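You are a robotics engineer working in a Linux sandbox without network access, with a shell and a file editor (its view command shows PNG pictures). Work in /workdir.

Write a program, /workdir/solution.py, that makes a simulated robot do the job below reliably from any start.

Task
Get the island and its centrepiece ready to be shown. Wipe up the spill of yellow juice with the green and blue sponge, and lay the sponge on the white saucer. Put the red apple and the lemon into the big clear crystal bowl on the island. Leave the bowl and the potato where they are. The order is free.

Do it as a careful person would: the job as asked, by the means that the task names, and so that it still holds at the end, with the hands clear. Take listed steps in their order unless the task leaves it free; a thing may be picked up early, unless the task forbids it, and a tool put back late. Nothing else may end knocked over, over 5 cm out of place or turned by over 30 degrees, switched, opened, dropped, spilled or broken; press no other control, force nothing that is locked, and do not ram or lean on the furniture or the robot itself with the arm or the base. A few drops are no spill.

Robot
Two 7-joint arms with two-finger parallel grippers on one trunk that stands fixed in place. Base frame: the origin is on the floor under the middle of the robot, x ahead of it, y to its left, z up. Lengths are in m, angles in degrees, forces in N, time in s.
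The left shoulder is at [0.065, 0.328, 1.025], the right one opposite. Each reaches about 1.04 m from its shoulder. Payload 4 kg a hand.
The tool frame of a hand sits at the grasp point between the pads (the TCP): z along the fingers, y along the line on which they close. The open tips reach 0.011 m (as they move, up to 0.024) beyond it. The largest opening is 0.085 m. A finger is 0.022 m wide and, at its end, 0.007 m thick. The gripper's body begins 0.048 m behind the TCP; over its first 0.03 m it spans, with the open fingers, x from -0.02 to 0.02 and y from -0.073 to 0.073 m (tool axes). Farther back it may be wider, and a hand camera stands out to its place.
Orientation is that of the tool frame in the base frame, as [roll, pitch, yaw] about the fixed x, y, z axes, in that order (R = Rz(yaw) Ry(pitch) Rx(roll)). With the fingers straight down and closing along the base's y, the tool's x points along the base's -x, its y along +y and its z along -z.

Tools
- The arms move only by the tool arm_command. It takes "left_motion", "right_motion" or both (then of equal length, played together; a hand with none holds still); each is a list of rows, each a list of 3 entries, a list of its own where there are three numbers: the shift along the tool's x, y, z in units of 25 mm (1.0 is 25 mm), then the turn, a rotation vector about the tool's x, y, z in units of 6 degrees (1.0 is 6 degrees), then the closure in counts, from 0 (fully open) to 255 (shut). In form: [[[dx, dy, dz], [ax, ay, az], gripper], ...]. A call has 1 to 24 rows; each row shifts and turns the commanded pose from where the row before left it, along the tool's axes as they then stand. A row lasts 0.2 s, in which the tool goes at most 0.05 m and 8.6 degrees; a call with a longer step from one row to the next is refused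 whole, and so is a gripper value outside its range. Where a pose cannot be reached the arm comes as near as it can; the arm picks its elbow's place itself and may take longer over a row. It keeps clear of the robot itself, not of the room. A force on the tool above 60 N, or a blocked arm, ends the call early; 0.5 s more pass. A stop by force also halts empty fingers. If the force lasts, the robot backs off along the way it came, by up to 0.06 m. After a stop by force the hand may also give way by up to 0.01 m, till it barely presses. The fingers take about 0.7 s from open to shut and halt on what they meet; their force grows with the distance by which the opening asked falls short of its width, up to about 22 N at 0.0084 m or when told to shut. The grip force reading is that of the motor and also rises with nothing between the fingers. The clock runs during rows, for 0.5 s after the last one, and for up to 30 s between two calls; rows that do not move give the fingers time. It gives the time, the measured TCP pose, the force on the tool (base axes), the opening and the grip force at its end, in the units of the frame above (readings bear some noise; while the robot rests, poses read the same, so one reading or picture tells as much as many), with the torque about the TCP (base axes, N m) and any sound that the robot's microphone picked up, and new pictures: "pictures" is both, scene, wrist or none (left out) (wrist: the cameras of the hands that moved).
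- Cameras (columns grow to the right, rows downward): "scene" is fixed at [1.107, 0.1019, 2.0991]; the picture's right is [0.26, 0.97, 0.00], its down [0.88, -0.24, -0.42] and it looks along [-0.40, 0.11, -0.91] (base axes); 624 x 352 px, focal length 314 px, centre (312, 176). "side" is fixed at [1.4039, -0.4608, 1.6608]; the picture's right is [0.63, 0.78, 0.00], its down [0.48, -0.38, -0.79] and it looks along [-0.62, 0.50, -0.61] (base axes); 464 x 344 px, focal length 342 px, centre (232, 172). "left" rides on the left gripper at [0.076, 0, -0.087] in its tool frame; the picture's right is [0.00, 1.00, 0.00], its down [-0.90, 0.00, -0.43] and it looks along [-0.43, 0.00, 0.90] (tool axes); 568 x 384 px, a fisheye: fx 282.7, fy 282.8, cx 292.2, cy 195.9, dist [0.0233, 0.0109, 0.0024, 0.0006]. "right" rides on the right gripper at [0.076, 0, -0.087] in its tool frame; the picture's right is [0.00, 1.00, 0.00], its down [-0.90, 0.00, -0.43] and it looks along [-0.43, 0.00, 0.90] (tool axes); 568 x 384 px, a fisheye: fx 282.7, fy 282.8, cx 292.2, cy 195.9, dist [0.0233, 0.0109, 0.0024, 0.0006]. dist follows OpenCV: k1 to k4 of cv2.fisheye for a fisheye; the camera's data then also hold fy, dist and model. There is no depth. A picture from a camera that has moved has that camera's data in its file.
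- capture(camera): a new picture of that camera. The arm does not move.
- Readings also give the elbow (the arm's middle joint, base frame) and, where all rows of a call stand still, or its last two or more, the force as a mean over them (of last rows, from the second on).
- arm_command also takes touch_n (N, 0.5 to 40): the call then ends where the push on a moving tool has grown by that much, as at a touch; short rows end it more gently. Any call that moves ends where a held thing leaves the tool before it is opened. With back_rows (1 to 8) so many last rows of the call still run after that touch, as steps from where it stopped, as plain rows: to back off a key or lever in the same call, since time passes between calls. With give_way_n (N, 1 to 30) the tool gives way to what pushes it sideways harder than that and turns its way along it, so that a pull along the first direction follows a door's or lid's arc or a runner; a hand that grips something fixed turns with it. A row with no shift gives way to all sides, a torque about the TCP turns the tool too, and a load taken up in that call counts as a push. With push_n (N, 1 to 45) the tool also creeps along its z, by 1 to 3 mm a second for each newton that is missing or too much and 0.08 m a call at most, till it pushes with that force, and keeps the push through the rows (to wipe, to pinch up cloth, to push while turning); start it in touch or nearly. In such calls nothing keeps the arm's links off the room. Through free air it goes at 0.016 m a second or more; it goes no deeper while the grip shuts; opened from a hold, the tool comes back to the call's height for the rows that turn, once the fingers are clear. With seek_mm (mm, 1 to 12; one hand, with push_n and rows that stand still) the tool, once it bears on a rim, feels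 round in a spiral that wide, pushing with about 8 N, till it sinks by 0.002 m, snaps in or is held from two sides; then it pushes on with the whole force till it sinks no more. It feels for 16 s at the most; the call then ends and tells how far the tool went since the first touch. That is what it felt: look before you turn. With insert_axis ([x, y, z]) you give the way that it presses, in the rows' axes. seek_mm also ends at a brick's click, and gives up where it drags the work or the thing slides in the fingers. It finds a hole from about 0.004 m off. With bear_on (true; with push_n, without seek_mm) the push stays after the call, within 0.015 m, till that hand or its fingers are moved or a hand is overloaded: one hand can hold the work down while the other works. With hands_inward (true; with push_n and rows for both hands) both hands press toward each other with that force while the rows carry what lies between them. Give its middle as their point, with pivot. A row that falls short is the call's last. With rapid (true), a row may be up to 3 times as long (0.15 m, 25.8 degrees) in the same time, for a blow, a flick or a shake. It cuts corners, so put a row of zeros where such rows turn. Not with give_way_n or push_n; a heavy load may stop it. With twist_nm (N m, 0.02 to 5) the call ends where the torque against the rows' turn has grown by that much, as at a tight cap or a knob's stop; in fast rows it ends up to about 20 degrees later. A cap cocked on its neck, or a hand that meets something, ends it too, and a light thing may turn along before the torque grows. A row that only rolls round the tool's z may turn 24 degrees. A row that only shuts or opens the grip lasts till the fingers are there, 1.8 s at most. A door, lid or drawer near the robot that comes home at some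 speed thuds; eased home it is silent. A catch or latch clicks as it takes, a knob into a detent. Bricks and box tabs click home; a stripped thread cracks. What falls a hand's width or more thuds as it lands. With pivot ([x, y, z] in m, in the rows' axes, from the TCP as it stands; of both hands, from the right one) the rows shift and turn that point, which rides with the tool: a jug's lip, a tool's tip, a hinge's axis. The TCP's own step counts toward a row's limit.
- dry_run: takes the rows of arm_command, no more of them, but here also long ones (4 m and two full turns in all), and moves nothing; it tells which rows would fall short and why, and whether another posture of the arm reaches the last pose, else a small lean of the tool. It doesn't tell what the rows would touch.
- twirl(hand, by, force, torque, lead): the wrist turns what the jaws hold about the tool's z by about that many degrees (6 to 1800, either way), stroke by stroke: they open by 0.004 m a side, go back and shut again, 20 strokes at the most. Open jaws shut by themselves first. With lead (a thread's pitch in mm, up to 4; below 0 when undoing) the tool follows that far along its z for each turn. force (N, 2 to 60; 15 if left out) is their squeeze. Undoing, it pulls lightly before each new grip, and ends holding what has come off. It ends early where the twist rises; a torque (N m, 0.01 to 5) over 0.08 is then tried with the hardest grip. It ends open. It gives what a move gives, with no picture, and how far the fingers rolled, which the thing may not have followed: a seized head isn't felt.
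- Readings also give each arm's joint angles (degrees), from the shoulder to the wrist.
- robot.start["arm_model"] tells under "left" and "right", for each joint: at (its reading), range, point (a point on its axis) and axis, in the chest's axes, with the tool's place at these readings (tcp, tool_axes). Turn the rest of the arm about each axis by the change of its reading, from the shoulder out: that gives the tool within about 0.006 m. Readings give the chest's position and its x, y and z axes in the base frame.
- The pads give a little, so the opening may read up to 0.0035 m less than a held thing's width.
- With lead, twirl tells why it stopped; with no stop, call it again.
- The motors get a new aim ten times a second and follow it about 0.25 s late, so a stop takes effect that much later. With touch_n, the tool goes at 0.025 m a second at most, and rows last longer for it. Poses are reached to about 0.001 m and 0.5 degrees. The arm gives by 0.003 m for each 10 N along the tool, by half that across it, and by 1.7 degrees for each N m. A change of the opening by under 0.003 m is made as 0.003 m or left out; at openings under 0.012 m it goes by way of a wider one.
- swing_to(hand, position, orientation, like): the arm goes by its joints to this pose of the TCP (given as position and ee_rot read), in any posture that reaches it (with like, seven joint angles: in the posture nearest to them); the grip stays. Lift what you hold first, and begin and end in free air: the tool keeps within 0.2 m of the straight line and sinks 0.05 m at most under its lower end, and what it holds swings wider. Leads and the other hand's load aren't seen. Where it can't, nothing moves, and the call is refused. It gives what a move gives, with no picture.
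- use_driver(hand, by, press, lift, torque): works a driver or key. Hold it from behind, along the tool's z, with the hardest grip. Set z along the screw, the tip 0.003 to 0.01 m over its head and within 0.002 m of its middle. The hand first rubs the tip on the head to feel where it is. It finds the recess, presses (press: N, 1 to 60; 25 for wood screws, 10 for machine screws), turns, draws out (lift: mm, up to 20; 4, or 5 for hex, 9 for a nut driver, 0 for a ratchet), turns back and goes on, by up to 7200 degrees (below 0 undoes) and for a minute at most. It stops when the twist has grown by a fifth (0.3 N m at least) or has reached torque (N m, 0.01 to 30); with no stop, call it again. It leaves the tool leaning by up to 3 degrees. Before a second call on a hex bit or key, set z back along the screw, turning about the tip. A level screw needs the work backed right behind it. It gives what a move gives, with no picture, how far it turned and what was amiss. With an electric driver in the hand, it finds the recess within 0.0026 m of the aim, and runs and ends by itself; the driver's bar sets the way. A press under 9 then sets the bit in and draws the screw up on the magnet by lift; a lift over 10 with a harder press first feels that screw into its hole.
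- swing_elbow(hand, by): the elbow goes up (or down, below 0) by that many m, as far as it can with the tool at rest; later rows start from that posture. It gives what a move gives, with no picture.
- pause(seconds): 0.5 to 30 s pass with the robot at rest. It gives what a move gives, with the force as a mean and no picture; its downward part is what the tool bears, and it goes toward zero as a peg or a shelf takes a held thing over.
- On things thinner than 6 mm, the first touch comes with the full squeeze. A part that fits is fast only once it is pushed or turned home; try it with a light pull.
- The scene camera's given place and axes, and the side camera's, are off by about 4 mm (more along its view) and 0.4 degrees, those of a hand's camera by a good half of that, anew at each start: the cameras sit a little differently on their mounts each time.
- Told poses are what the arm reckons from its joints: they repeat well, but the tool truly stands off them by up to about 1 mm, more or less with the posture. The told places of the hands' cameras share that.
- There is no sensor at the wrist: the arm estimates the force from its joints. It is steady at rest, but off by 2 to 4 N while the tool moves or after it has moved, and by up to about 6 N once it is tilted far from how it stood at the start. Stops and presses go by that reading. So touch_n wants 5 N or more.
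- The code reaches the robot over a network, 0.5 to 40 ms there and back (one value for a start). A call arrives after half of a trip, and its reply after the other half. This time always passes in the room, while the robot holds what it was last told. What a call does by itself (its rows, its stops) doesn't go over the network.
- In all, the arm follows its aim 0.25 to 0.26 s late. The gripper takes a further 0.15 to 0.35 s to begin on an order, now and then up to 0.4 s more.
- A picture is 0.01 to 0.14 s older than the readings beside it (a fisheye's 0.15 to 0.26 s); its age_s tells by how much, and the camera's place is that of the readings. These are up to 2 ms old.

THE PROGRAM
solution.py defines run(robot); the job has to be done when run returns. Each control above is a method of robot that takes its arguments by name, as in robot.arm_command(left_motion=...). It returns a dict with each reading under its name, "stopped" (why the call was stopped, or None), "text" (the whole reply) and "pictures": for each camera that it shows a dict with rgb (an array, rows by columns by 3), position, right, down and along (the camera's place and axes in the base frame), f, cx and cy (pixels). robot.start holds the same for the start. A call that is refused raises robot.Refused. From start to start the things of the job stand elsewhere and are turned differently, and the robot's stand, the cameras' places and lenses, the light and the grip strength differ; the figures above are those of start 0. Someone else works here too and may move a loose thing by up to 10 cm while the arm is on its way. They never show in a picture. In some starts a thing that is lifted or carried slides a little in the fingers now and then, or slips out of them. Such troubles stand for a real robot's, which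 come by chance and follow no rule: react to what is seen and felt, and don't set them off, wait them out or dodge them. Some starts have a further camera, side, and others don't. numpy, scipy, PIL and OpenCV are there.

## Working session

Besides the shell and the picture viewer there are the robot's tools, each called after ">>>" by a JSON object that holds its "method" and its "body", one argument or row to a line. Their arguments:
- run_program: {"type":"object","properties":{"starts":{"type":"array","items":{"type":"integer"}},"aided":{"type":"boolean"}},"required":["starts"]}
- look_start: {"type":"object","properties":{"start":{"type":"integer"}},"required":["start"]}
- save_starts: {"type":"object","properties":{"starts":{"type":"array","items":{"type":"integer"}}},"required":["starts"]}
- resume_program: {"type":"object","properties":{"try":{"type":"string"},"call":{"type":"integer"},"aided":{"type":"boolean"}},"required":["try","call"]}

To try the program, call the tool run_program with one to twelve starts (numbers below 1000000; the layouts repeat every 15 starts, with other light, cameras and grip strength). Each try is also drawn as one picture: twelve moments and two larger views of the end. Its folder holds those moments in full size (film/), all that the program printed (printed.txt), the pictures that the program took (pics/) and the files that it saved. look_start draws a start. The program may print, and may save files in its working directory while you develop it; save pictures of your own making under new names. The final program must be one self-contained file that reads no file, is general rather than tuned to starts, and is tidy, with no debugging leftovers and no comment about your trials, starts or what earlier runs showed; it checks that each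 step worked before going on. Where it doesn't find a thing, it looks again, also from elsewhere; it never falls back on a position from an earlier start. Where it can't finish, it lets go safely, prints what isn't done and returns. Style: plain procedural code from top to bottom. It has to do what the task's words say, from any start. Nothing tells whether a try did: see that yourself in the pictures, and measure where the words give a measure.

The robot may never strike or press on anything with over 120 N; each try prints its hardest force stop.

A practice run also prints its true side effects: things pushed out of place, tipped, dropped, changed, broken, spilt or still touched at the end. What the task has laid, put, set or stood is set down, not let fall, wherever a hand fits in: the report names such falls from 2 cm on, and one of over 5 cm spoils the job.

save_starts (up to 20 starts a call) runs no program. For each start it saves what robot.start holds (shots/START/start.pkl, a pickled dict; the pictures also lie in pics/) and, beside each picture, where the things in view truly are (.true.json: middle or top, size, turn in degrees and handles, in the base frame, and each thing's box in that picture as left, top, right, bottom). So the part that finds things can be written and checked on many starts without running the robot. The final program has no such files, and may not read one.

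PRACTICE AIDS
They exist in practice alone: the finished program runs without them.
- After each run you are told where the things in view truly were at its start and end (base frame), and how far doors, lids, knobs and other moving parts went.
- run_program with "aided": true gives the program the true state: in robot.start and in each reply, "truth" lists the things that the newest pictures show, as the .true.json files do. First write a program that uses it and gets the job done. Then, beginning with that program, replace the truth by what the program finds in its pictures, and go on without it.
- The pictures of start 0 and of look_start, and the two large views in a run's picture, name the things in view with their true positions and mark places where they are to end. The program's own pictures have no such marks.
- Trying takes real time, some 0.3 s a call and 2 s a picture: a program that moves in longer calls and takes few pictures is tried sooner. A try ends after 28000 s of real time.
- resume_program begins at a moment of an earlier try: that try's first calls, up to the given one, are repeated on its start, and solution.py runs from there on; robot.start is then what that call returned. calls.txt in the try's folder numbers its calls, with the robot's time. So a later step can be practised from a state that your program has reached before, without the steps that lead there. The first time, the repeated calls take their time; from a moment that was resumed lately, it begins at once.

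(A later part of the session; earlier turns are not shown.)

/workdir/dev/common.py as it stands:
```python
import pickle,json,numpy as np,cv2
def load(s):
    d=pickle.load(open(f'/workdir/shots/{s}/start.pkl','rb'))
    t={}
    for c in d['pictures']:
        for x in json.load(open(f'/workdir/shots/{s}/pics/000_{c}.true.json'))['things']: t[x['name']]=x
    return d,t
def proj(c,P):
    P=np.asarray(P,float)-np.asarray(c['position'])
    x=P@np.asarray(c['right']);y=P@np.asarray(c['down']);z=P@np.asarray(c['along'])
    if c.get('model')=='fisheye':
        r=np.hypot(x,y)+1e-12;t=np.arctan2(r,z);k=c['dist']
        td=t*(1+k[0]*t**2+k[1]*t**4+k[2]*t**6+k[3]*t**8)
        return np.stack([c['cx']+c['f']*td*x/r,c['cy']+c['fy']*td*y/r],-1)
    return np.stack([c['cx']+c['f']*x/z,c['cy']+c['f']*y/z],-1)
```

View /workdir/dev/o2.png

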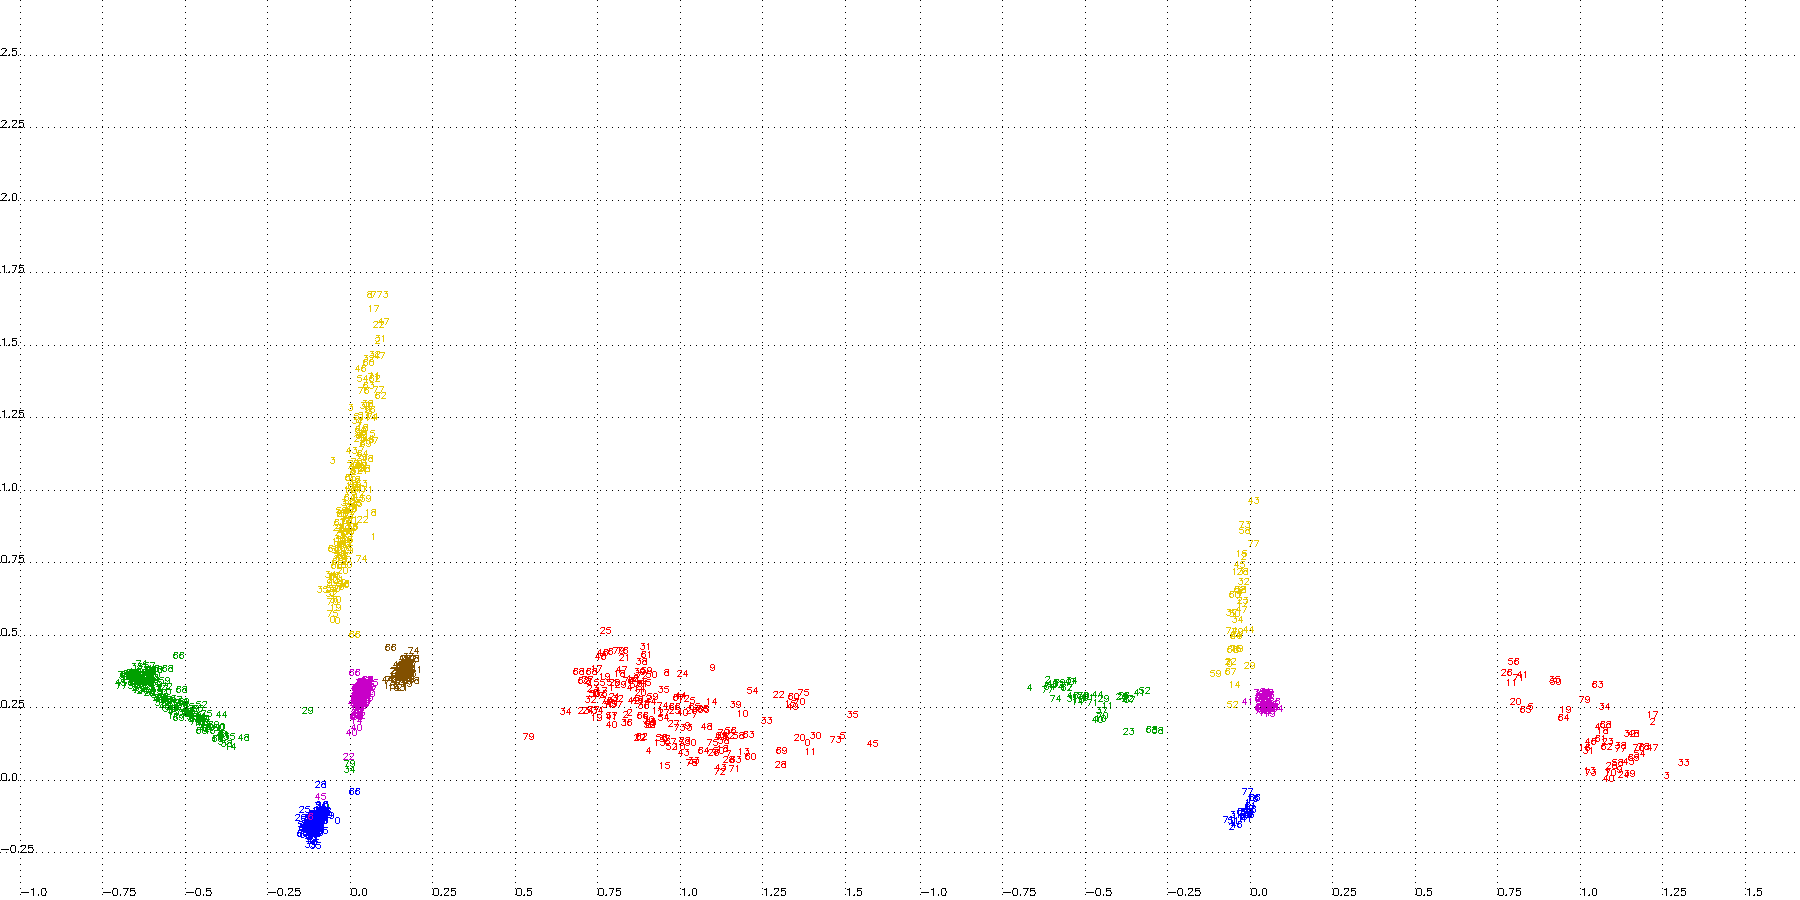

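View /workdir/dev/o.png

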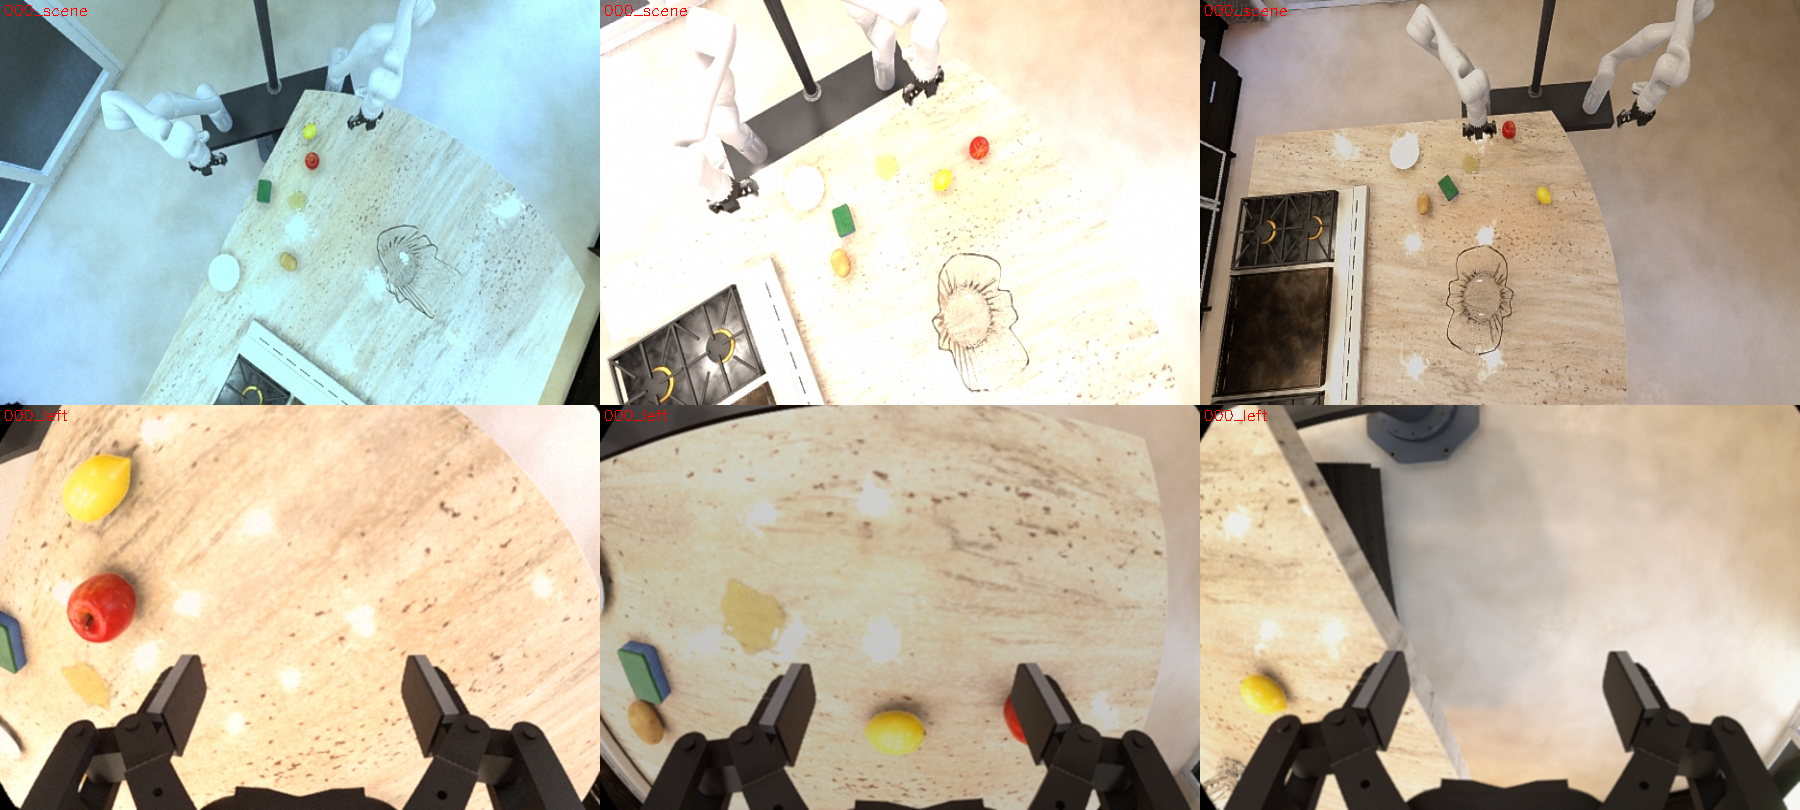

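```bash
cd /workdir/dev
cat > p1_vision.py <<'E'
"""Put the lemon and the apple into the crystal bowl, wipe up the juice, lay the sponge on the saucer.

Lengths are in metres, angles in degrees, places in the robot's base frame.
"""
import itertools

import cv2
import numpy as np
from scipy import ndimage
from scipy.optimize import least_squares, minimize
from scipy.spatial import cKDTree
from scipy.spatial.transform import Rotation

# ---------------------------------------------------------------- measures

UP = np.array([0.0, 0.0, 1.0])
TOP = 0.925                                  # height of the island
SIDE = {"left": 1, "right": -1}
SHOULDER = {hand: np.array([0.06, 0.33 * side, 1.0248]) for hand, side in SIDE.items()}
UPPER_ARM, FOREARM, WRIST_TO_TCP = 0.4208, 0.3144, 0.3095

# The hand as balls (x, y, z, radius) in the tool frame: wrist, plug, cameras, knuckles, pads.
HAND = np.array([(0, 0, z, 0.0385) for z in np.arange(-0.125, -0.26, -0.015)]
                + [(0, 0, -0.28, 0.045), (0, 0, -0.31, 0.05)]
                + [(-0.043, 0, z, 0.019) for z in (-0.097, -0.112)]
                + [(0.08, 0, -0.103, 0.025), (0.066, 0.03, -0.157, 0.022), (0.066, -0.03, -0.157, 0.022)]
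                + [(0, y, z, 0.024) for y in (-0.058, 0.058) for z in (-0.04, -0.06, -0.08)]
                + [(0, y, z, 0.015) for y in (-0.047, 0.047) for z in (0.003, -0.02)])

# Half the length, width and height of the loose things.
HALF = {"apple": (0.037, 0.037, 0.034), "lemon": (0.039, 0.029, 0.0285),
        "potato": (0.046, 0.032, 0.026), "sponge": (0.045, 0.030, 0.016)}
SAUCER_RADIUS, SAUCER_HEIGHT, SAUCER_FLOOR = 0.0745, 0.02, 0.01

# A quarter of the bowl's rim: bearing from its long axis, radius, height. Each end dips to a spout.
BOWL_RIM = np.array([
    (0, 0.176, 0.173), (6, 0.174, 0.182), (12, 0.169, 0.195), (18, 0.166, 0.209), (24, 0.162, 0.233),
    (30, 0.158, 0.259), (33, 0.153, 0.275), (36, 0.150, 0.285), (39, 0.146, 0.288), (42, 0.141, 0.284),
    (45, 0.134, 0.269), (48, 0.129, 0.249), (54, 0.119, 0.219), (57, 0.113, 0.206), (60, 0.110, 0.195),
    (63, 0.110, 0.190), (66, 0.113, 0.188), (69, 0.121, 0.187), (72, 0.127, 0.187), (75, 0.130, 0.190),
    (78, 0.130, 0.194), (84, 0.124, 0.199), (90, 0.118, 0.203)])
BOWL_FLOOR, BOWL_FLOOR_RADIUS = 0.035, 0.073

# The map on which pictures are laid out as if seen from straight above.
CELL = 0.004
MAP = np.stack(np.meshgrid(np.arange(0.08, 1.4, CELL), np.arange(-1.2, 1.2, CELL), indexing="ij"), -1)


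# ---------------------------------------------------------------- geometry

def norm(vectors):
    return np.linalg.norm(vectors, axis=-1)


def unit(vectors):
    return vectors / norm(vectors)[..., None]


def turn(axis, degrees):
    return cv2.Rodrigues(np.radians(degrees) * np.asarray(axis, float))[0]


def heading(degrees):
    angle = np.radians(degrees)
    return np.stack([np.cos(angle), np.sin(angle), 0 * angle], -1)


def bearing(vector):
    return np.degrees(np.arctan2(vector[1], vector[0]))


def wrap(degrees, period=360):
    return (degrees + period / 2) % period - period / 2


def above(place, height):
    """The point at this height over the island, straight above or below the place."""
    return np.array([place[0], place[1], TOP + height])


def bowl_outline(place, yaw, step, share=1.0):
    """Points round the bowl's wall, at this share of the way from its floor up to its rim."""
    around = np.arange(0, 360, step)
    folded = abs(wrap(around, 180))
    radius = BOWL_FLOOR_RADIUS + share * (np.interp(folded, BOWL_RIM[:, 0], BOWL_RIM[:, 1]) - BOWL_FLOOR_RADIUS)
    height = BOWL_FLOOR + share * (np.interp(folded, BOWL_RIM[:, 0], BOWL_RIM[:, 2]) - BOWL_FLOOR)
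    return above(place, 0) + radius[:, None] * heading(around + yaw) + height[:, None] * UP


def surface(name, half):
    """Points on a thing about its middle: a box with rounded edges for the sponge, else an ellipsoid."""
    rise = np.radians(np.arange(-80, 81, 16))[:, None, None]
    ball = (np.cos(rise) * heading(np.arange(7.5, 360, 15)) + np.sin(rise) * UP).reshape(-1, 3)
    if name == "sponge":
        return np.sign(ball) * (np.array(half) - 0.005) + 0.005 * ball
    return ball * half


# ---------------------------------------------------------------- cameras

def fisheye_radius(view, angle):
    return angle * (1 + sum(k * angle ** (2 * i + 2) for i, k in enumerate(view["dist"])))


def project(view, points):
    x, y, z = np.moveaxis((points - view["position"]) @ view["axes"].T, -1, 0)
    if "dist" in view:
        off = np.hypot(x, y) + 1e-9
        scale = fisheye_radius(view, np.arctan2(off, z)) / off
    else:
        scale = 1 / np.maximum(z, 1e-3)
    return np.stack([view["cx"] + view["f"] * scale * x, view["cy"] + view["f"] * scale * y], -1)


def rays(view, pixels):
    flat = (pixels - np.array([view["cx"], view["cy"]])) / view["f"]
    if "dist" in view:
        angles = np.linspace(0, 1.5, 300)
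        off = norm(flat) + 1e-9
        flat = flat * (np.tan(np.interp(off, fisheye_radius(view, angles), angles)) / off)[..., None]
    return unit(flat @ view["axes"][:2] + view["axes"][2])


def hit(view, directions, height):
    """Where rays of this camera meet the level plane at this height over the island."""
    drop = np.minimum(directions[..., 2:], -1e-3)
    return view["position"] + directions * (TOP + height - view["position"][2]) / drop


def sample(view, image, points):
    """The image's values at these points of the room, zero outside the picture."""
    pixels = project(view, points).astype(np.float32)
    values = cv2.remap(image.astype(np.float32), pixels.reshape(len(pixels), -1, 2), None, cv2.INTER_LINEAR)
    return values.reshape(points.shape[:-1])


def mapped(view, image, height):
    return sample(view, image, np.dstack([MAP, np.full(MAP.shape[:2], TOP + height)]))


def shifted(layer, offset):
    """A map whose cells hold what the layer has at this offset from them."""
    move = np.float32([[1, 0, -offset[1] / CELL], [0, 1, -offset[0] / CELL]])
    return cv2.warpAffine(layer, move, layer.shape[::-1])


def grown(mask, pixels):
    disc = cv2.getStructuringElement(cv2.MORPH_ELLIPSE, (2 * pixels + 1, 2 * pixels + 1))
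    return cv2.dilate(mask.astype(np.uint8), disc) > 0


def tool_pose(reading, hand):
    rotation = Rotation.from_euler("xyz", reading[hand + "_ee_rot"], degrees=True).as_matrix()
    return np.array(reading[hand + "_position"]), rotation


def arm_balls(reading, hand):
    place, rotation = tool_pose(reading, hand)
    joints = [SHOULDER[hand] - 0.28 * UP, SHOULDER[hand], reading[hand + "_elbow"],
              place - WRIST_TO_TCP * rotation[:, 2]]
    links = np.vstack([np.linspace(a, b, 12) for a, b in zip(joints, joints[1:])])
    return np.vstack([np.c_[links, np.full(len(links), 0.058)],
                      np.c_[place + HAND[:, :3] @ rotation.T, HAND[:, 3]]])


def make_view(picture, reading):
    """A picture with its colours measured against the stone's, and with the robot's arms marked."""
    view = dict(picture, axes=np.array([picture["right"], picture["down"], picture["along"]]))
    view["position"] = np.array(picture["position"])
    rgb = picture["rgb"].astype(np.float32)
    rows, columns = rgb.shape[:2]

    hidden = np.zeros((rows, columns), np.uint8)
    for *centre, radius in np.vstack([arm_balls(reading, hand) for hand in SIDE]):
        toward = centre - view["position"]
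        if toward @ view["axes"][2] > radius:
            across = unit(np.cross(toward, view["axes"][0]))
            ring = heading(np.arange(0, 360, 20))[:, :2] @ [across, np.cross(unit(toward), across)]
            cv2.fillPoly(hidden, [project(view, centre + 1.05 * radius * ring).astype(np.int32)], 1)
    view["open"] = hidden == 0

    ground = hit(view, rays(view, np.moveaxis(np.mgrid[:rows:4, :columns:4][::-1], 0, -1)), 0)
    ahead = view["open"][::4, ::4] & (ground[..., 0] > 0.25) & (norm(ground[..., :2] - (0.6, 0)) < 0.8)
    stone = rgb[::4, ::4][ahead if ahead.sum() > 1500 else view["open"][::4, ::4]]
    stone = np.median(stone[stone.sum(1) > 0.5 * np.percentile(stone.sum(1), 75)], 0)
    relative = (cv2.GaussianBlur(rgb, (0, 0), 0.7) + 10) / (stone + 10)
    view["red"] = np.log(relative[..., 0] / relative[..., 1])
    view["yellow"] = np.log(relative[..., 1] / relative[..., 2])
    view["light"] = relative.mean(2)
    view["white"] = relative[..., 2]

    grey = rgb.mean(2)
    behind = cv2.medianBlur(grey.astype(np.uint8), 15 if "dist" in view else 9).astype(np.float32)
    on_stone = view["open"] & ~grown(behind < 0.55 * stone.mean(), 4)
    view["lines"] = np.clip((behind - grey) / (behind + 20) - 0.03, 0, 0.2) * 5 * on_stone
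    return view


# ---------------------------------------------------------------- finding things

def colour_mask(view, name):
    red, yellow, light = view["red"], view["yellow"], view["light"]
    if name == "apple":
        mask = (red > 0.42) & (red > 0.9 * yellow)
    elif name == "lemon":
        mask = (yellow > 0.46) & (abs(red) < 0.05 + 0.15 * yellow) & (light > 0.3)
    elif name == "potato":
        mask = (yellow > 0.22) & (red > 0.03 + 0.17 * yellow) & (red < 0.42) & (light > 0.3)
    else:
        mask = ((red < -0.25) & (light < 0.85)) | ((yellow < -0.36) & (red < -0.15) & (light < 0.85))
    return ndimage.binary_opening(mask & (light > 0.12), iterations=2 if "dist" in view else 1)


def outlines(mask, least=25):
    """Convex outlines of the mask's largest patches."""
    contours = cv2.findContours(mask.astype(np.uint8), cv2.RETR_EXTERNAL, cv2.CHAIN_APPROX_SIMPLE)[0]
    contours = sorted(contours, key=cv2.contourArea, reverse=True)[:3]
    return [cv2.convexHull(contour)[:, 0] for contour in contours if cv2.contourArea(contour) >= least]


def fit_outline(view, outline, name, half, base):
    """Place and yaw at which a thing, lying at the base height, best fills this outline."""
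    directions = rays(view, outline)
    middle = unit(directions.max(0) + directions.min(0))
    guess = hit(view, middle, base + half[2])
    distance = norm(guess - view["position"])
    across = unit(np.cross(middle, view["axes"][0]))
    fan = heading(np.arange(0, 360, 10))[:, :2] @ [across, np.cross(middle, across)]

    def extents(toward):
        return distance * (toward @ fan.T / (toward @ middle)[:, None]).max(0)

    def misses(pose):
        points = above(pose, base + half[2]) + shape @ turn(UP, pose[2]).T
        return extents(points - view["position"]) - seen

    shape, seen = surface(name, half), extents(directions)
    start = min(([*guess[:2], yaw] for yaw in range(10, 190, 15)), key=lambda pose: norm(misses(pose)))
    fit = least_squares(misses, start, loss="soft_l1", f_scale=0.002, x_scale=[1, 1, 2000], max_nfev=25)
    return {"place": above(fit.x, base + half[2]), "yaw": fit.x[2], "half": half,
            "doubt": abs(fit.fun).mean() + 0.004 * distance}


def find_thing(views, name, base=0.0):
    """The best sighting of the apple, lemon, potato or sponge, or None."""
    sightings = []
    for view in views:
        for outline in outlines(colour_mask(view, name)):
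            if norm(hit(view, rays(view, outline.mean(0)), base)[:2]) < 1.6:
                sightings.append(fit_outline(view, outline, name, HALF[name], base))
    return min((s for s in sightings if s["doubt"] < 0.015), key=lambda s: s["doubt"], default=None)


def find_saucer(views):
    """The saucer is a smooth disc that is whiter than what lies round it, all the way round."""
    ways = heading(np.arange(0, 360, 10))
    best, sighting = 0.55, None
    for view in views:
        white = mapped(view, view["white"], SAUCER_HEIGHT)
        shown = (mapped(view, view["open"], SAUCER_HEIGHT) > 0.99).astype(np.float32)
        plain = mapped(view, (view["white"] > 0.85) & (view["yellow"] < 0.03), SAUCER_HEIGHT)
        edge, count = np.zeros_like(white), np.zeros_like(white)
        for way in ways:
            inner, outer = (SAUCER_RADIUS - 0.007) * way, (SAUCER_RADIUS + 0.006) * way
            both = shifted(shown, inner) * shifted(shown, outer)
            step = shifted(white, inner) - np.minimum(shifted(white, outer), shifted(white, outer - 0.004 * way))
            uneven = abs(shifted(white, inner) - shifted(white, 0.8 * inner))
            edge += both * np.clip((step - uneven) / 0.05, -1, 1) * shifted(plain, inner)
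            count += both
        score = cv2.GaussianBlur(edge / np.maximum(count, 0.7 * len(ways)), (0, 0), 0.8)
        if score.max() > best:
            best = score.max()
            sighting = {"place": above(MAP.reshape(-1, 2)[score.argmax()], SAUCER_FLOOR), "score": best}
    return sighting


def fit_bowl(views, place, yaw):
    """Shift and turn the rim until it lies on the dark lines that the glass shows."""
    pose = np.array([place[0], place[1], yaw])
    for blur, stride in ((0.006, 0.008), (0.002, 0.002)):
        layers = [cv2.GaussianBlur(v["lines"], (0, 0), blur * v["f"] / norm(above(pose, 0.2) - v["position"]))
                  for v in views]

        def mismatch(trial):
            rim = bowl_outline(trial, trial[2], 1.5)
            return -np.mean([sample(view, layer, rim) for view, layer in zip(views, layers)])

        simplex = pose + stride * np.array([(0, 0, 0), (1, 0, 0), (0, 1, 0), (0, 0, 400)])
        fit = minimize(mismatch, pose, method="Nelder-Mead", options={"initial_simplex": simplex, "maxfev": 90})
        pose = fit.x
    return {"place": above(pose, 0), "yaw": pose[2], "score": -fit.fun}


def find_bowl(views):
    """Try the rim at every place and yaw of the map, then refine the best matches."""
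    layers = {}
    for level in range(17, 30):
        layer = sum(mapped(view, view["lines"], level / 100) for view in views)
        layers[level] = cv2.GaussianBlur(layer, (0, 0), 1.5) - cv2.GaussianBlur(layer, (0, 0), 6)
    matches = []
    for yaw in range(0, 180, 6):
        score = sum(shifted(layers[round(100 * (point[2] - TOP))], point) for point in bowl_outline((0, 0), yaw, 6))
        matches.append((score.max(), yaw, MAP.reshape(-1, 2)[score.argmax()]))
    best = max((fit_bowl(views, place, yaw) for _, yaw, place in sorted(matches)[-4:]), key=lambda b: b["score"])
    return best if best["score"] > 0.1 else None


def juice_map(view):
    """Map cells where this picture shows juice, and cells that it shows without glare or anything in front."""
    things = np.zeros(view["red"].shape, np.uint8)
    for name in HALF:
        for outline in outlines(colour_mask(view, name), 300 if "dist" in view else 25):
            cv2.fillConvexPoly(things, outline, 1)
    free = view["open"] & ~grown(things | (view["light"] < 0.45), 7 if "dist" in view else 3)
    shown = mapped(view, free, 0) > 0.99
    tint = cv2.GaussianBlur(mapped(view, view["yellow"] - view["red"], 0), (0, 0), 0.7)
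    stone = shown
    for _ in range(2):
        weight = cv2.blur(stone.astype(np.float32), (45, 45))
        excess = tint - cv2.blur(tint * stone, (45, 45)) / np.maximum(weight, 1e-3)
        stone = shown & (excess < 0.08)
    return shown & (excess > 0.12) & (tint > 0.1), shown


def find_spill(views, near=None):
    """The points of the largest patch of juice, or None."""
    wet = np.any([juice_map(view)[0] for view in views], 0) & (norm(MAP) < 1.1)
    if near is not None:
        wet &= norm(MAP - near[:2]) < 0.15
    labels, count = ndimage.label(ndimage.binary_opening(wet, iterations=2))
    sizes = np.bincount(labels.ravel())[1:]
    if not count or sizes.max() * CELL ** 2 < 0.001:
        return None
    points = MAP[wet & grown(labels == sizes.argmax() + 1, 4)]
    return {"place": above(points.mean(0), 0), "points": points}
E
cat > ev.py <<'E'
import sys,time
from common import load
from p1_vision import *
SP={0.41:(0.56,0.0),0.18:(0.44,0.15),-0.37:(0.40,-0.40)}
cams=sys.argv[1].split(',')
def one(s):
    d,t=load(s);t0=time.time();V=[make_view(d['pictures'][c],d) for c in cams];o='%2d '%s
    for n in HALF:
        f=find_thing(V,n)
        if f is None: o+='%s NONE       | '%n[:2];continue
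        e=norm(f['place'][:2]-t[n]['centre'][:2])*1000 if n in t else -1
        y=f['yaw']
        if n=='lemon': y=t[n]['yaw']
        if n=='sponge': c=np.array(t[n]['corners'])[:,:2];y=bearing(max((c[1]-c[0],c[2]-c[1]),key=norm))
        o+='%s %3d %3d d%2d| '%(n[:2],e,wrap(f['yaw']-y,180),f['doubt']*1000)
    f=find_saucer(V);o+='sau NONE    ' if f is None else 'sau %3d %.2f'%(norm(f['place'][:2]-t['saucer']['centre'][:2])*1000,f['score'])
    b=t['crystal bowl']
    if 'scene' in cams or 'side' in cams:
        f=find_bowl([v for v in V if 'dist' not in v]);o+='|bowl NONE' if f is None else '|bowl %3d %2d %.2f'%(norm(f['place'][:2]-b['centre'][:2])*1000,wrap(f['yaw']-b['yaw'],180),f['score'])
    f=find_spill(V);o+='|sp NONE' if f is None else '|sp %3d %2d'%(norm(f['place'][:2]-SP[b['centre'][1]])*1000,len(f['points'])*.16)
    return o+' %.0fs'%(time.time()-t0)
if __name__=='__main__':
    from multiprocessing import Pool
    cv2.setNumThreads(1)
    for o in Pool(2).imap(one,eval(sys.argv[2])): print(o)
E
OMP_NUM_THREADS=1 python3 ev.py scene "range(80)"
```

```text
 0 ap   7   0 d 6| le   8  -2 d 8| po  -1   0 d 8| sp   5  -4 d10| sau   6 0.97|bowl   8  0 0.52|sp   7 43 2s
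 1 ap  22   0 d 6| le  22   0 d 5| po  22   0 d 7| sp  29   0 d 9| sau  30 0.98|bowl  13  0 0.61|sp  23 52 2s
 2 ap  11   0 d 7| le  10  -9 d 7| po   9   0 d 6| sp  10   1 d10| sau  12 0.96|bowl   7  0 0.68|sp  13 53 2s
 3 ap   8   0 d 8| le  11 -10 d 7| po   6   0 d 8| sp   9   4 d10| sau   9 0.78|bowl   6  0 0.69|sp  10 45 2s
 4 ap  15   0 d 6| le  17   0 d 6| po  21   0 d 7| sp  16   0 d 7| sau  23 0.97|bowl  18  0 0.57|sp  19 34 2s
 5 ap  11   0 d 7| le  10   5 d 8| po  -1   0 d 7| sp  12   0 d 8| sau   9 0.96|bowl  11  0 0.64|sp  15 50 2s
 6 ap   7   0 d 8| le   3  11 d 7| po   7   0 d10| sp   9   8 d12| sau   9 0.96|bowl   5  0 0.73|sp  10 49 2s
 7 ap  19   0 d 6| le  17 -11 d 7| po  -1   0 d 6| sp  16   0 d 7| sau  18 0.85|bowl  18  0 0.40|sp  17 57 2s
 8 ap   7   0 d 7| le   7  -5 d 6| po  -1   0 d 6| sp  10  -1 d 9| sau   8 0.97|bowl   4  0 0.63|sp  14 52 2s
 9 ap  13   0 d 7| le  10   2 d 6| po  -1   0 d 6| sp  12   0 d 8| sau  11 0.98|bowl   8  0 0.68|sp  18 52 2s
10 ap   7   0 d 7| le   4  -4 d 6| po  -1   0 d 6| sp   6   6 d10| sau   5 0.94|bowl   0  0 0.67|sp   4 36 2s
11 ap   7   0 d 6| le   8   5 d 6| po   6   0 d 7| sp   6   3 d10| sau   7 0.97|bowl   5  0 0.64|sp   6 52 2s
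12 ap  10   0 d 6| le   8   4 d 5| po  -1   0 d 7| sp  12   2 d 8| sau   9 0.97|bowl  10  0 0.57|sp   8 55 2s
13 ap   7   0 d 7| le   5   8 d 7| po  -1   0 d 7| sp   8   2 d 9| sau   6 0.97|bowl   7  0 0.64|sp   6 47 2s
14 ap   5   0 d 8| le   6  11 d 7| po   6   0 d 7| sp   4  -2 d10| sau   6 0.95|bowl   3  0 0.70|sp   5 49 2s
15 ap   1   0 d 6| le   2   4 d 6| po  -1   0 d 5| sp   0  -2 d 9| sau   1 0.96|bowl   2  0 0.61|sp   6 52 2s
16 ap   4   0 d 6| le   5   3 d 7| po   3   0 d 6| sp   6   0 d 7| sau   2 0.97|bowl   4  0 0.57|sp   2 56 2s
17 ap   5   0 d 7| le   7  -5 d 6| po   1   0 d 6| sp   6   0 d 7| sau   4 0.96|bowl   3  0 0.64|sp   5 56 2s
18 ap  19   0 d 7| le  20  -9 d 7| po  15   0 d 6| sp  14   1 d10| sau  11 0.93|bowl  15  0 0.72|sp  18 47 2s
19 ap   9   0 d 8| le   7   0 d 6| po  13   0 d11| sp NONE       | sau   7 0.96|bowl   5  0 0.62|sp  29 14 2s
20 ap   6   0 d 7| le   7   5 d 8| po  -1   0 d 8| sp   8   0 d11| sau   9 0.94|bowl   5  0 0.69|sp  13 51 2s
21 ap   2   0 d 8| le   3  10 d 7| po NONE       | sp   2   1 d12| sau   2 0.88|bowl   2  0 0.70|sp   6 49 2s
22 ap  21   0 d 6| le  22  -3 d 6| po  -1   0 d 7| sp  20   5 d12| sau  19 0.96|bowl  15  0 0.70|sp  32 36 2s
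23 ap   6   0 d 7| le   5  -1 d 7| po  -1   0 d 6| sp   4   0 d 8| sau   5 0.95|bowl   5  0 0.65|sp   0 53 2s
24 ap   2   0 d 6| le   3   5 d 6| po  -1   0 d 5| sp   5   0 d 7| sau  10 0.96|bowl   5  0 0.65|sp   7 55 2s
25 ap  10   0 d 8| le  14   7 d 8| po  -1   0 d 6| sp  12  -1 d10| sau  13 0.97|bowl  11  0 0.64|sp  15 48 2s
26 ap   5   0 d 6| le   5   3 d 6| po   5   0 d 6| sp   5   0 d 7| sau   3 0.96|bowl   5  0 0.65|sp   3 57 2s
27 ap   2   0 d 9| le   3  -4 d 6| po  -1   0 d 9| sp   5   0 d12| sau   4 0.97|bowl   2  0 0.72|sp   9 51 2s
28 ap  12   0 d 8| le  12   3 d 7| po  -1   0 d 8| sp  13   0 d 9| sau  11 0.98|bowl   8  0 0.62|sp  14 46 2s
29 ap   5   0 d 7| le   5  12 d 7| po  11   0 d 7| sp NONE       | sau   7 0.95|bowl   7  0 0.57|sp   1 52 2s
30 ap   6   0 d 6| le   5   5 d 6| po  -1   0 d 6| sp   6  -3 d 9| sau   9 0.84|bowl   2  0 0.62|sp  13 52 2s
31 ap   5   0 d 6| le   7   0 d 7| po   4   0 d 7| sp   5  -2 d 9| sau   4 0.71|bowl   3  0 0.67|sp   8 54 2s
32 ap  13   0 d 8| le  16  -5 d 6| po  13   0 d 8| sp  18   3 d11| sau  13 0.87|bowl  11  0 0.71|sp  14 52 2s
33 ap  11   0 d 7| le  10  -3 d 6| po  12   0 d 6| sp   9   4 d10| sau  11 0.89|bowl  10  0 0.67|sp   7 50 2s
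34 ap   5   0 d 9| le   5   0 d 7| po   6   0 d 7| sp NONE       | sau   7 0.97|bowl   3  0 0.68|sp  10 47 2s
35 ap   8   0 d 6| le  10   6 d 6| po  -1   0 d 6| sp   7   0 d 7| sau  10 0.95|bowl   7  0 0.59|sp   9 51 2s
36 ap   5   0 d 6| le   6   7 d 5| po   4   0 d 6| sp   1   1 d 8| sau   2 0.98|bowl   6  0 0.59|sp   5 55 2s
37 ap  10   0 d 6| le  13  -5 d 6| po  -1   0 d 6| sp  12   1 d 8| sau  13 0.98|bowl   6  0 0.65|sp  15 57 2s
38 ap   9   0 d 8| le  12   0 d 5| po  -1   0 d 6| sp  13   0 d 9| sau  12 0.97|bowl   8  0 0.61|sp  16 29 2s
39 ap   2   0 d 7| le   6  -3 d 5| po  -1   0 d 6| sp   4  -3 d11| sau   5 0.98|bowl   5  0 0.59|sp   5 53 3s
40 ap  13   0 d 6| le  13   2 d 6| po  -1   0 d 8| sp  19   0 d11| sau  18 0.99|bowl   8  0 0.60|sp  20 51 2s
41 ap  11   0 d 7| le  13   2 d 6| po   9   0 d 6| sp  11   1 d10| sau  11 0.90|bowl   5  0 0.60|sp   8 53 2s
42 ap   7   0 d 7| le   7  -4 d 6| po  -1   0 d 7| sp   9   0 d 9| sau  15 0.98|bowl   9  0 0.60|sp  11 53 2s
43 ap   2   0 d 6| le   4  -5 d 7| po  -1   0 d 6| sp   3   1 d 8| sau   2 0.97|bowl   2  0 0.35|sp   8 55 2s
44 ap   7   0 d 7| le   7   4 d 7| po   4   0 d 8| sp NONE       | sau   7 0.96|bowl   6  0 0.66|sp  10 48 2s
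45 ap   8   0 d 6| le   5  -2 d 7| po  -1   0 d 6| sp  10   0 d 8| sau  12 0.97|bowl   7  0 0.67|sp  13 53 2s
46 ap   6   0 d 6| le   8  -3 d 6| po   6   0 d 6| sp  16  -2 d 9| sau  11 0.87|bowl   4  0 0.68|sp   5 56 2s
47 ap   7   0 d 7| le  10 -11 d 7| po   9   0 d 7| sp  14   3 d10| sau  11 0.98|bowl   7  0 0.70|sp   8 51 2s
48 ap   3   0 d 7| le   7  -9 d 6| po   2   0 d 6| sp   7   4 d11| sau   5 0.96|bowl   5  0 0.67|sp  10 44 2s
49 ap  10   0 d 6| le   6   0 d 6| po   8   0 d 7| sp  14   1 d 9| sau  15 0.97|bowl   7  0 0.61|sp  11 46 2s
50 ap   5   0 d 6| le   9   6 d 7| po  -1   0 d 5| sp   3   0 d 8| sau   4 0.97|bowl   4  0 0.56|sp  11 53 2s
51 ap   4   0 d 6| le   5   4 d 5| po   6   0 d 6| sp   5   0 d 7| sau   4 0.96|bowl   7  0 0.62|sp   1 56 2s
52 ap   3   0 d 6| le   4  -5 d 6| po  -1   0 d 6| sp   5   0 d 8| sau   3 0.96|bowl   3  0 0.64|sp   1 52 2s
53 ap  10   0 d 7| le  12  -1 d 5| po  -1   0 d 7| sp  14  -2 d10| sau  13 0.98|bowl  11  0 0.63|sp  11 53 2s
54 ap   3   0 d 7| le   3   1 d 6| po  -1   0 d 6| sp   5   0 d 7| sau   7 0.90|bowl   3  0 0.65|sp   4 56 2s
55 ap  20   0 d 7| le  18  -1 d 6| po  -1   0 d 6| sp  18   4 d 9| sau  17 0.96|bowl  15  0 0.70|sp  19 48 2s
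56 ap   4   0 d 6| le   2   4 d 6| po   5   0 d 6| sp   7  -1 d 7| sau   7 0.96|bowl   4  0 0.62|sp   1 55 2s
57 ap   6   0 d 9| le   6 -10 d 8| po  -1   0 d 8| sp   5  -2 d13| sau   4 0.97|bowl   4  0 0.71|sp  11 50 2s
58 ap   9   0 d 7| le   5   7 d 8| po  -1   0 d 7| sp  10   1 d 9| sau  14 0.95|bowl  12  0 0.66|sp   4 53 2s
59 ap  10   0 d 9| le  12  16 d 8| po  13   0 d 9| sp  14  -7 d14| sau  14 0.97|bowl   9  0 0.65|sp  18 46 2s
60 ap   6   0 d 6| le   6   3 d 6| po  -1   0 d 5| sp   7   0 d 8| sau   4 0.97|bowl   7  0 0.60|sp   4 55 2s
61 ap   7   0 d 6| le   5   6 d 7| po   9   0 d 6| sp   7   0 d 8| sau   9 0.97|bowl  10  0 0.63|sp   9 54 2s
62 ap   6   0 d 6| le   3  -8 d 6| po   9   0 d 7| sp   8  10 d10| sau   8 0.96|bowl   6  0 0.71|sp   6 52 2s
63 ap   3   0 d 6| le   4 -10 d 6| po   0   0 d 6| sp   3   1 d 7| sau   1 0.88|bowl   1  0 0.70|sp   9 54 2s
64 ap  15   0 d 6| le  18   1 d 6| po  16   0 d 8| sp  10   2 d14| sau  15 0.95|bowl  16  0 0.58|sp  21 38 2s
65 ap   6   0 d 6| le   8   3 d 7| po  -1   0 d 6| sp   7   0 d 8| sau   5 0.97|bowl   4  0 0.55|sp  12 55 2s
66 ap  11   0 d 6| le  10   4 d 6| po  14   0 d10| sp   5   0 d 9| sau   8 0.92|bowl   5  0 0.59|sp  11 66 2s
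67 ap   5   0 d 6| le   7  -4 d 7| po  -1   0 d 6| sp   8   0 d 6| sau   9 0.97|bowl   3  0 0.55|sp   9 58 3s
68 ap  10   0 d 7| le   8   0 d 6| po  -1   0 d 6| sp  11  -2 d10| sau  12 0.95|bowl   5  0 0.64|sp   1 33 2s
69 ap   9   0 d 7| le   9   4 d 6| po  -1   0 d 5| sp   8   0 d 8| sau   8 0.98|bowl   7  0 0.60|sp  14 52 3s
70 ap   9   0 d 7| le   8   0 d 6| po  -1   0 d 6| sp   6   1 d10| sau  10 0.96|bowl   7  0 0.67|sp  11 40 2s
71 ap   6   0 d 6| le   5   0 d 7| po   8   0 d 8| sp   7  -2 d10| sau   7 0.96|bowl   3  0 0.65|sp   2 53 3s
72 ap   3   0 d 8| le   4   0 d 6| po  -1   0 d 8| sp   4   0 d12| sau   5 0.94|bowl   5  0 0.70|sp  10 49 2s
73 ap   4   0 d 7| le   2   2 d 8| po  -1   0 d 6| sp   8   2 d 9| sau   6 0.97|bowl   0  0 0.68|sp   6 53 2s
74 ap   8   0 d 6| le  13   5 d11| po   6   0 d 6| sp   6   1 d 7| sau   6 0.97|bowl   7  0 0.64|sp  13 53 3s
75 ap   7   0 d 6| le   5   2 d 6| po  -1   0 d 5| sp   8  -2 d 9| sau   6 0.97|bowl   7  0 0.64|sp   8 51 3s
76 ap   5   0 d 7| le   3   4 d 7| po   7   0 d 8| sp   4   2 d 9| sau   4 0.97|bowl   7  0 0.67|sp   3 50 3s
77 ap   7   0 d 7| le   7  -4 d 6| po   7   0 d 6| sp  11   0 d 8| sau   8 0.95|bowl   7  0 0.52|sp   2 58 3s
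78 ap  11   0 d 8| le  14  -7 d 7| po   7   0 d 7| sp  11   5 d11| sau   9 0.86|bowl   8  0 0.69|sp  15 43 2s
79 ap   8   0 d10| le   2   0 d 6| po   0   0 d 8| sp NONE       | sau   7 0.90|bowl   4  0 0.64|sp  10 54 3s
```

```bash
cd /workdir/dev
cat > ev2.py <<'E'
from ev import *
import collections
def one(s):
    d,t=load(s);out=[]
    for c in cams:
        V=[make_view(d['pictures'][c],d)]
        for n in HALF:
            f=find_thing(V,n)
            if f is None or n not in t: continue
            y=f['yaw']
            if n=='lemon': y=t[n]['yaw']
            if n=='sponge': k=np.array(t[n]['corners'])[:,:2];y=bearing(max((k[1]-k[0],k[2]-k[1]),key=norm))
            out.append((n,s,c,int(norm(f['place'][:2]-t[n]['centre'][:2])*1000),int(wrap(f['yaw']-y,180)),round(float(f['doubt'])*1000,1)))
        f=find_saucer(V)
        if f: out.append(('saucer',s,c,int(norm(f['place'][:2]-t['saucer']['centre'][:2])*1000),0,round(float(f['score']),2)))
        f=find_spill(V)
        if f: out.append(('spill',s,c,int(norm(f['place'][:2]-SP[t['crystal bowl']['centre'][1]])*1000),0,int(len(f['points'])*.16)))
    return out
if __name__=='__main__':
    from multiprocessing import Pool
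    cv2.setNumThreads(1);D=collections.defaultdict(list)
    for o in Pool(2).imap(one,eval(sys.argv[2])):
        for x in o: D[x[0]].append(x[1:])
    for n,L in D.items():
        a=np.array([x[2:] for x in L]);print(n,len(L),'err pct',np.percentile(a[:,0],[50,90]),'worst',sorted(L,key=lambda x:-x[2])[:7])
        if n in HALF:
            for lo,hi in((0,3),(3,4.5),(4.5,7),(7,20)):
                k=(a[:,2]>=lo)&(a[:,2]<hi)
                if k.any(): print('    doubt',lo,hi,k.sum(),'err med/max',np.median(a[k,0]),a[k,0].max(),'yaw max',abs(a[k,1]).max())
E
OMP_NUM_THREADS=1 python3 ev2.py left,right "range(80)"; echo; OMP_NUM_THREADS=1 python3 ev2.py side "range(80)" | grep -v doubt
```

```text
apple 91 err pct [ 4. 18.] worst [(57, 'right', 38, 0, 11.9), (27, 'right', 34, 0, 12.3), (72, 'right', 30, 0, 13.7), (66, 'left', 24, 0, 14.8), (12, 'right', 23, 0, 12.8), (42, 'left', 20, 0, 6.3), (55, 'right', 20, 0, 4.5)]
    doubt 0 3 8 err med/max 2.0 5.0 yaw max 0.0
    doubt 3 4.5 36 err med/max 2.0 8.0 yaw max 0.0
    doubt 4.5 7 41 err med/max 6.0 20.0 yaw max 0.0
    doubt 7 20 6 err med/max 27.0 38.0 yaw max 0.0
lemon 87 err pct [4. 8.] worst [(42, 'left', 12, 46, 4.9), (63, 'right', 12, 1, 5.4), (8, 'left', 11, 3, 4.1), (72, 'left', 11, 42, 5.0), (38, 'left', 10, 4, 4.9), (57, 'left', 10, 42, 5.3), (68, 'left', 10, 7, 4.9)]
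    doubt 0 3 21 err med/max 3.0 8.0 yaw max 8.0
    doubt 3 4.5 41 err med/max 4.0 11.0 yaw max 36.0
    doubt 4.5 7 24 err med/max 6.5 12.0 yaw max 46.0
    doubt 7 20 1 err med/max 7.0 7.0 yaw max 6.0
spill 92 err pct [ 8. 18.] worst [(15, 'right', 283, 0, 45), (0, 'right', 277, 0, 45), (30, 'right', 273, 0, 43), (75, 'right', 260, 0, 40), (60, 'right', 247, 0, 32), (39, 'left', 24, 0, 37), (43, 'left', 21, 0, 40)]
potato 61 err pct [ 8. 15.] worst [(36, 'right', 668, 0, 9.9), (16, 'right', 18, 0, 6.7), (32, 'left', 18, 0, 3.1), (31, 'right', 17, 0, 5.9), (6, 'right', 15, 0, 9.8), (32, 'right', 15, 0, 3.6), (51, 'right', 15, 0, 9.8)]
    doubt 0 3 30 err med/max 6.5 14.0 yaw max 0.0
    doubt 3 4.5 24 err med/max 10.0 18.0 yaw max 0.0
    doubt 4.5 7 4 err med/max 14.5 18.0 yaw max 0.0
    doubt 7 20 3 err med/max 15.0 668.0 yaw max 0.0
sponge 90 err pct [ 5.5 18. ] worst [(35, 'left', 30, 18, 7.6), (50, 'left', 27, 24, 8.4), (66, 'right', 25, 13, 7.4), (63, 'right', 24, -81, 8.0), (48, 'right', 23, -81, 8.3), (78, 'right', 20, -81, 6.6), (20, 'left', 19, 16, 6.8)]
    doubt 0 3 27 err med/max 3.0 8.0 yaw max 1.0
    doubt 3 4.5 14 err med/max 5.0 9.0 yaw max 7.0
    doubt 4.5 7 32 err med/max 8.0 20.0 yaw max 81.0
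    doubt 7 20 17 err med/max 11.0 30.0 yaw max 81.0
saucer 61 err pct [4. 8.] worst [(35, 'left', 21, 0, 0.59), (37, 'left', 12, 0, 0.88), (57, 'right', 12, 0, 0.6), (31, 'right', 8, 0, 0.97), (32, 'left', 8, 0, 0.93), (32, 'right', 8, 0, 0.93), (43, 'right', 8, 0, 0.78)]

apple 80 err pct [ 5. 11.] worst [(9, 'side', 22, 0, 9.8), (50, 'side', 18, 0, 7.5), (7, 'side', 13, 0, 5.9), (29, 'side', 13, 0, 7.4), (0, 'side', 12, 0, 7.9), (16, 'side', 11, 0, 7.5), (19, 'side', 11, 0, 9.3)]
lemon 80 err pct [ 6. 12.] worst [(9, 'side', 27, -2, 8.5), (50, 'side', 17, 9, 9.9), (7, 'side', 15, 0, 6.7), (0, 'side', 14, 14, 7.9), (56, 'side', 14, 16, 7.7), (43, 'side', 13, 9, 8.8), (63, 'side', 12, 8, 8.2)]
sponge 79 err pct [ 8.  15.2] worst [(7, 'side', 21, -2, 8.9), (9, 'side', 21, 0, 8.4), (31, 'side', 19, -10, 7.9), (69, 'side', 17, 7, 10.1), (73, 'side', 17, 5, 8.5), (76, 'side', 17, -1, 9.0), (28, 'side', 16, 10, 9.2)]
saucer 80 err pct [ 5.  11.1] worst [(42, 'side', 20, 0, 0.98), (7, 'side', 19, 0, 0.89), (9, 'side', 17, 0, 0.97), (69, 'side', 15, 0, 0.99), (29, 'side', 14, 0, 0.96), (40, 'side', 13, 0, 0.97), (51, 'side', 13, 0, 0.89)]
spill 79 err pct [ 9. 15.] worst [(45, 'side', 22, 0, 15), (69, 'side', 19, 0, 52), (42, 'side', 17, 0, 52), (50, 'side', 17, 0, 48), (9, 'side', 16, 0, 55), (7, 'side', 15, 0, 54), (14, 'side', 15, 0, 21)]
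potato 39 err pct [ 4.  10.2] worst [(51, 'side', 17, 0, 7.3), (3, 'side', 14, 0, 8.8), (29, 'side', 12, 0, 6.4), (18, 'side', 11, 0, 11.8), (16, 'side', 10, 0, 6.6), (19, 'side', 9, 0, 6.4), (56, 'side', 9, 0, 6.0)]
```

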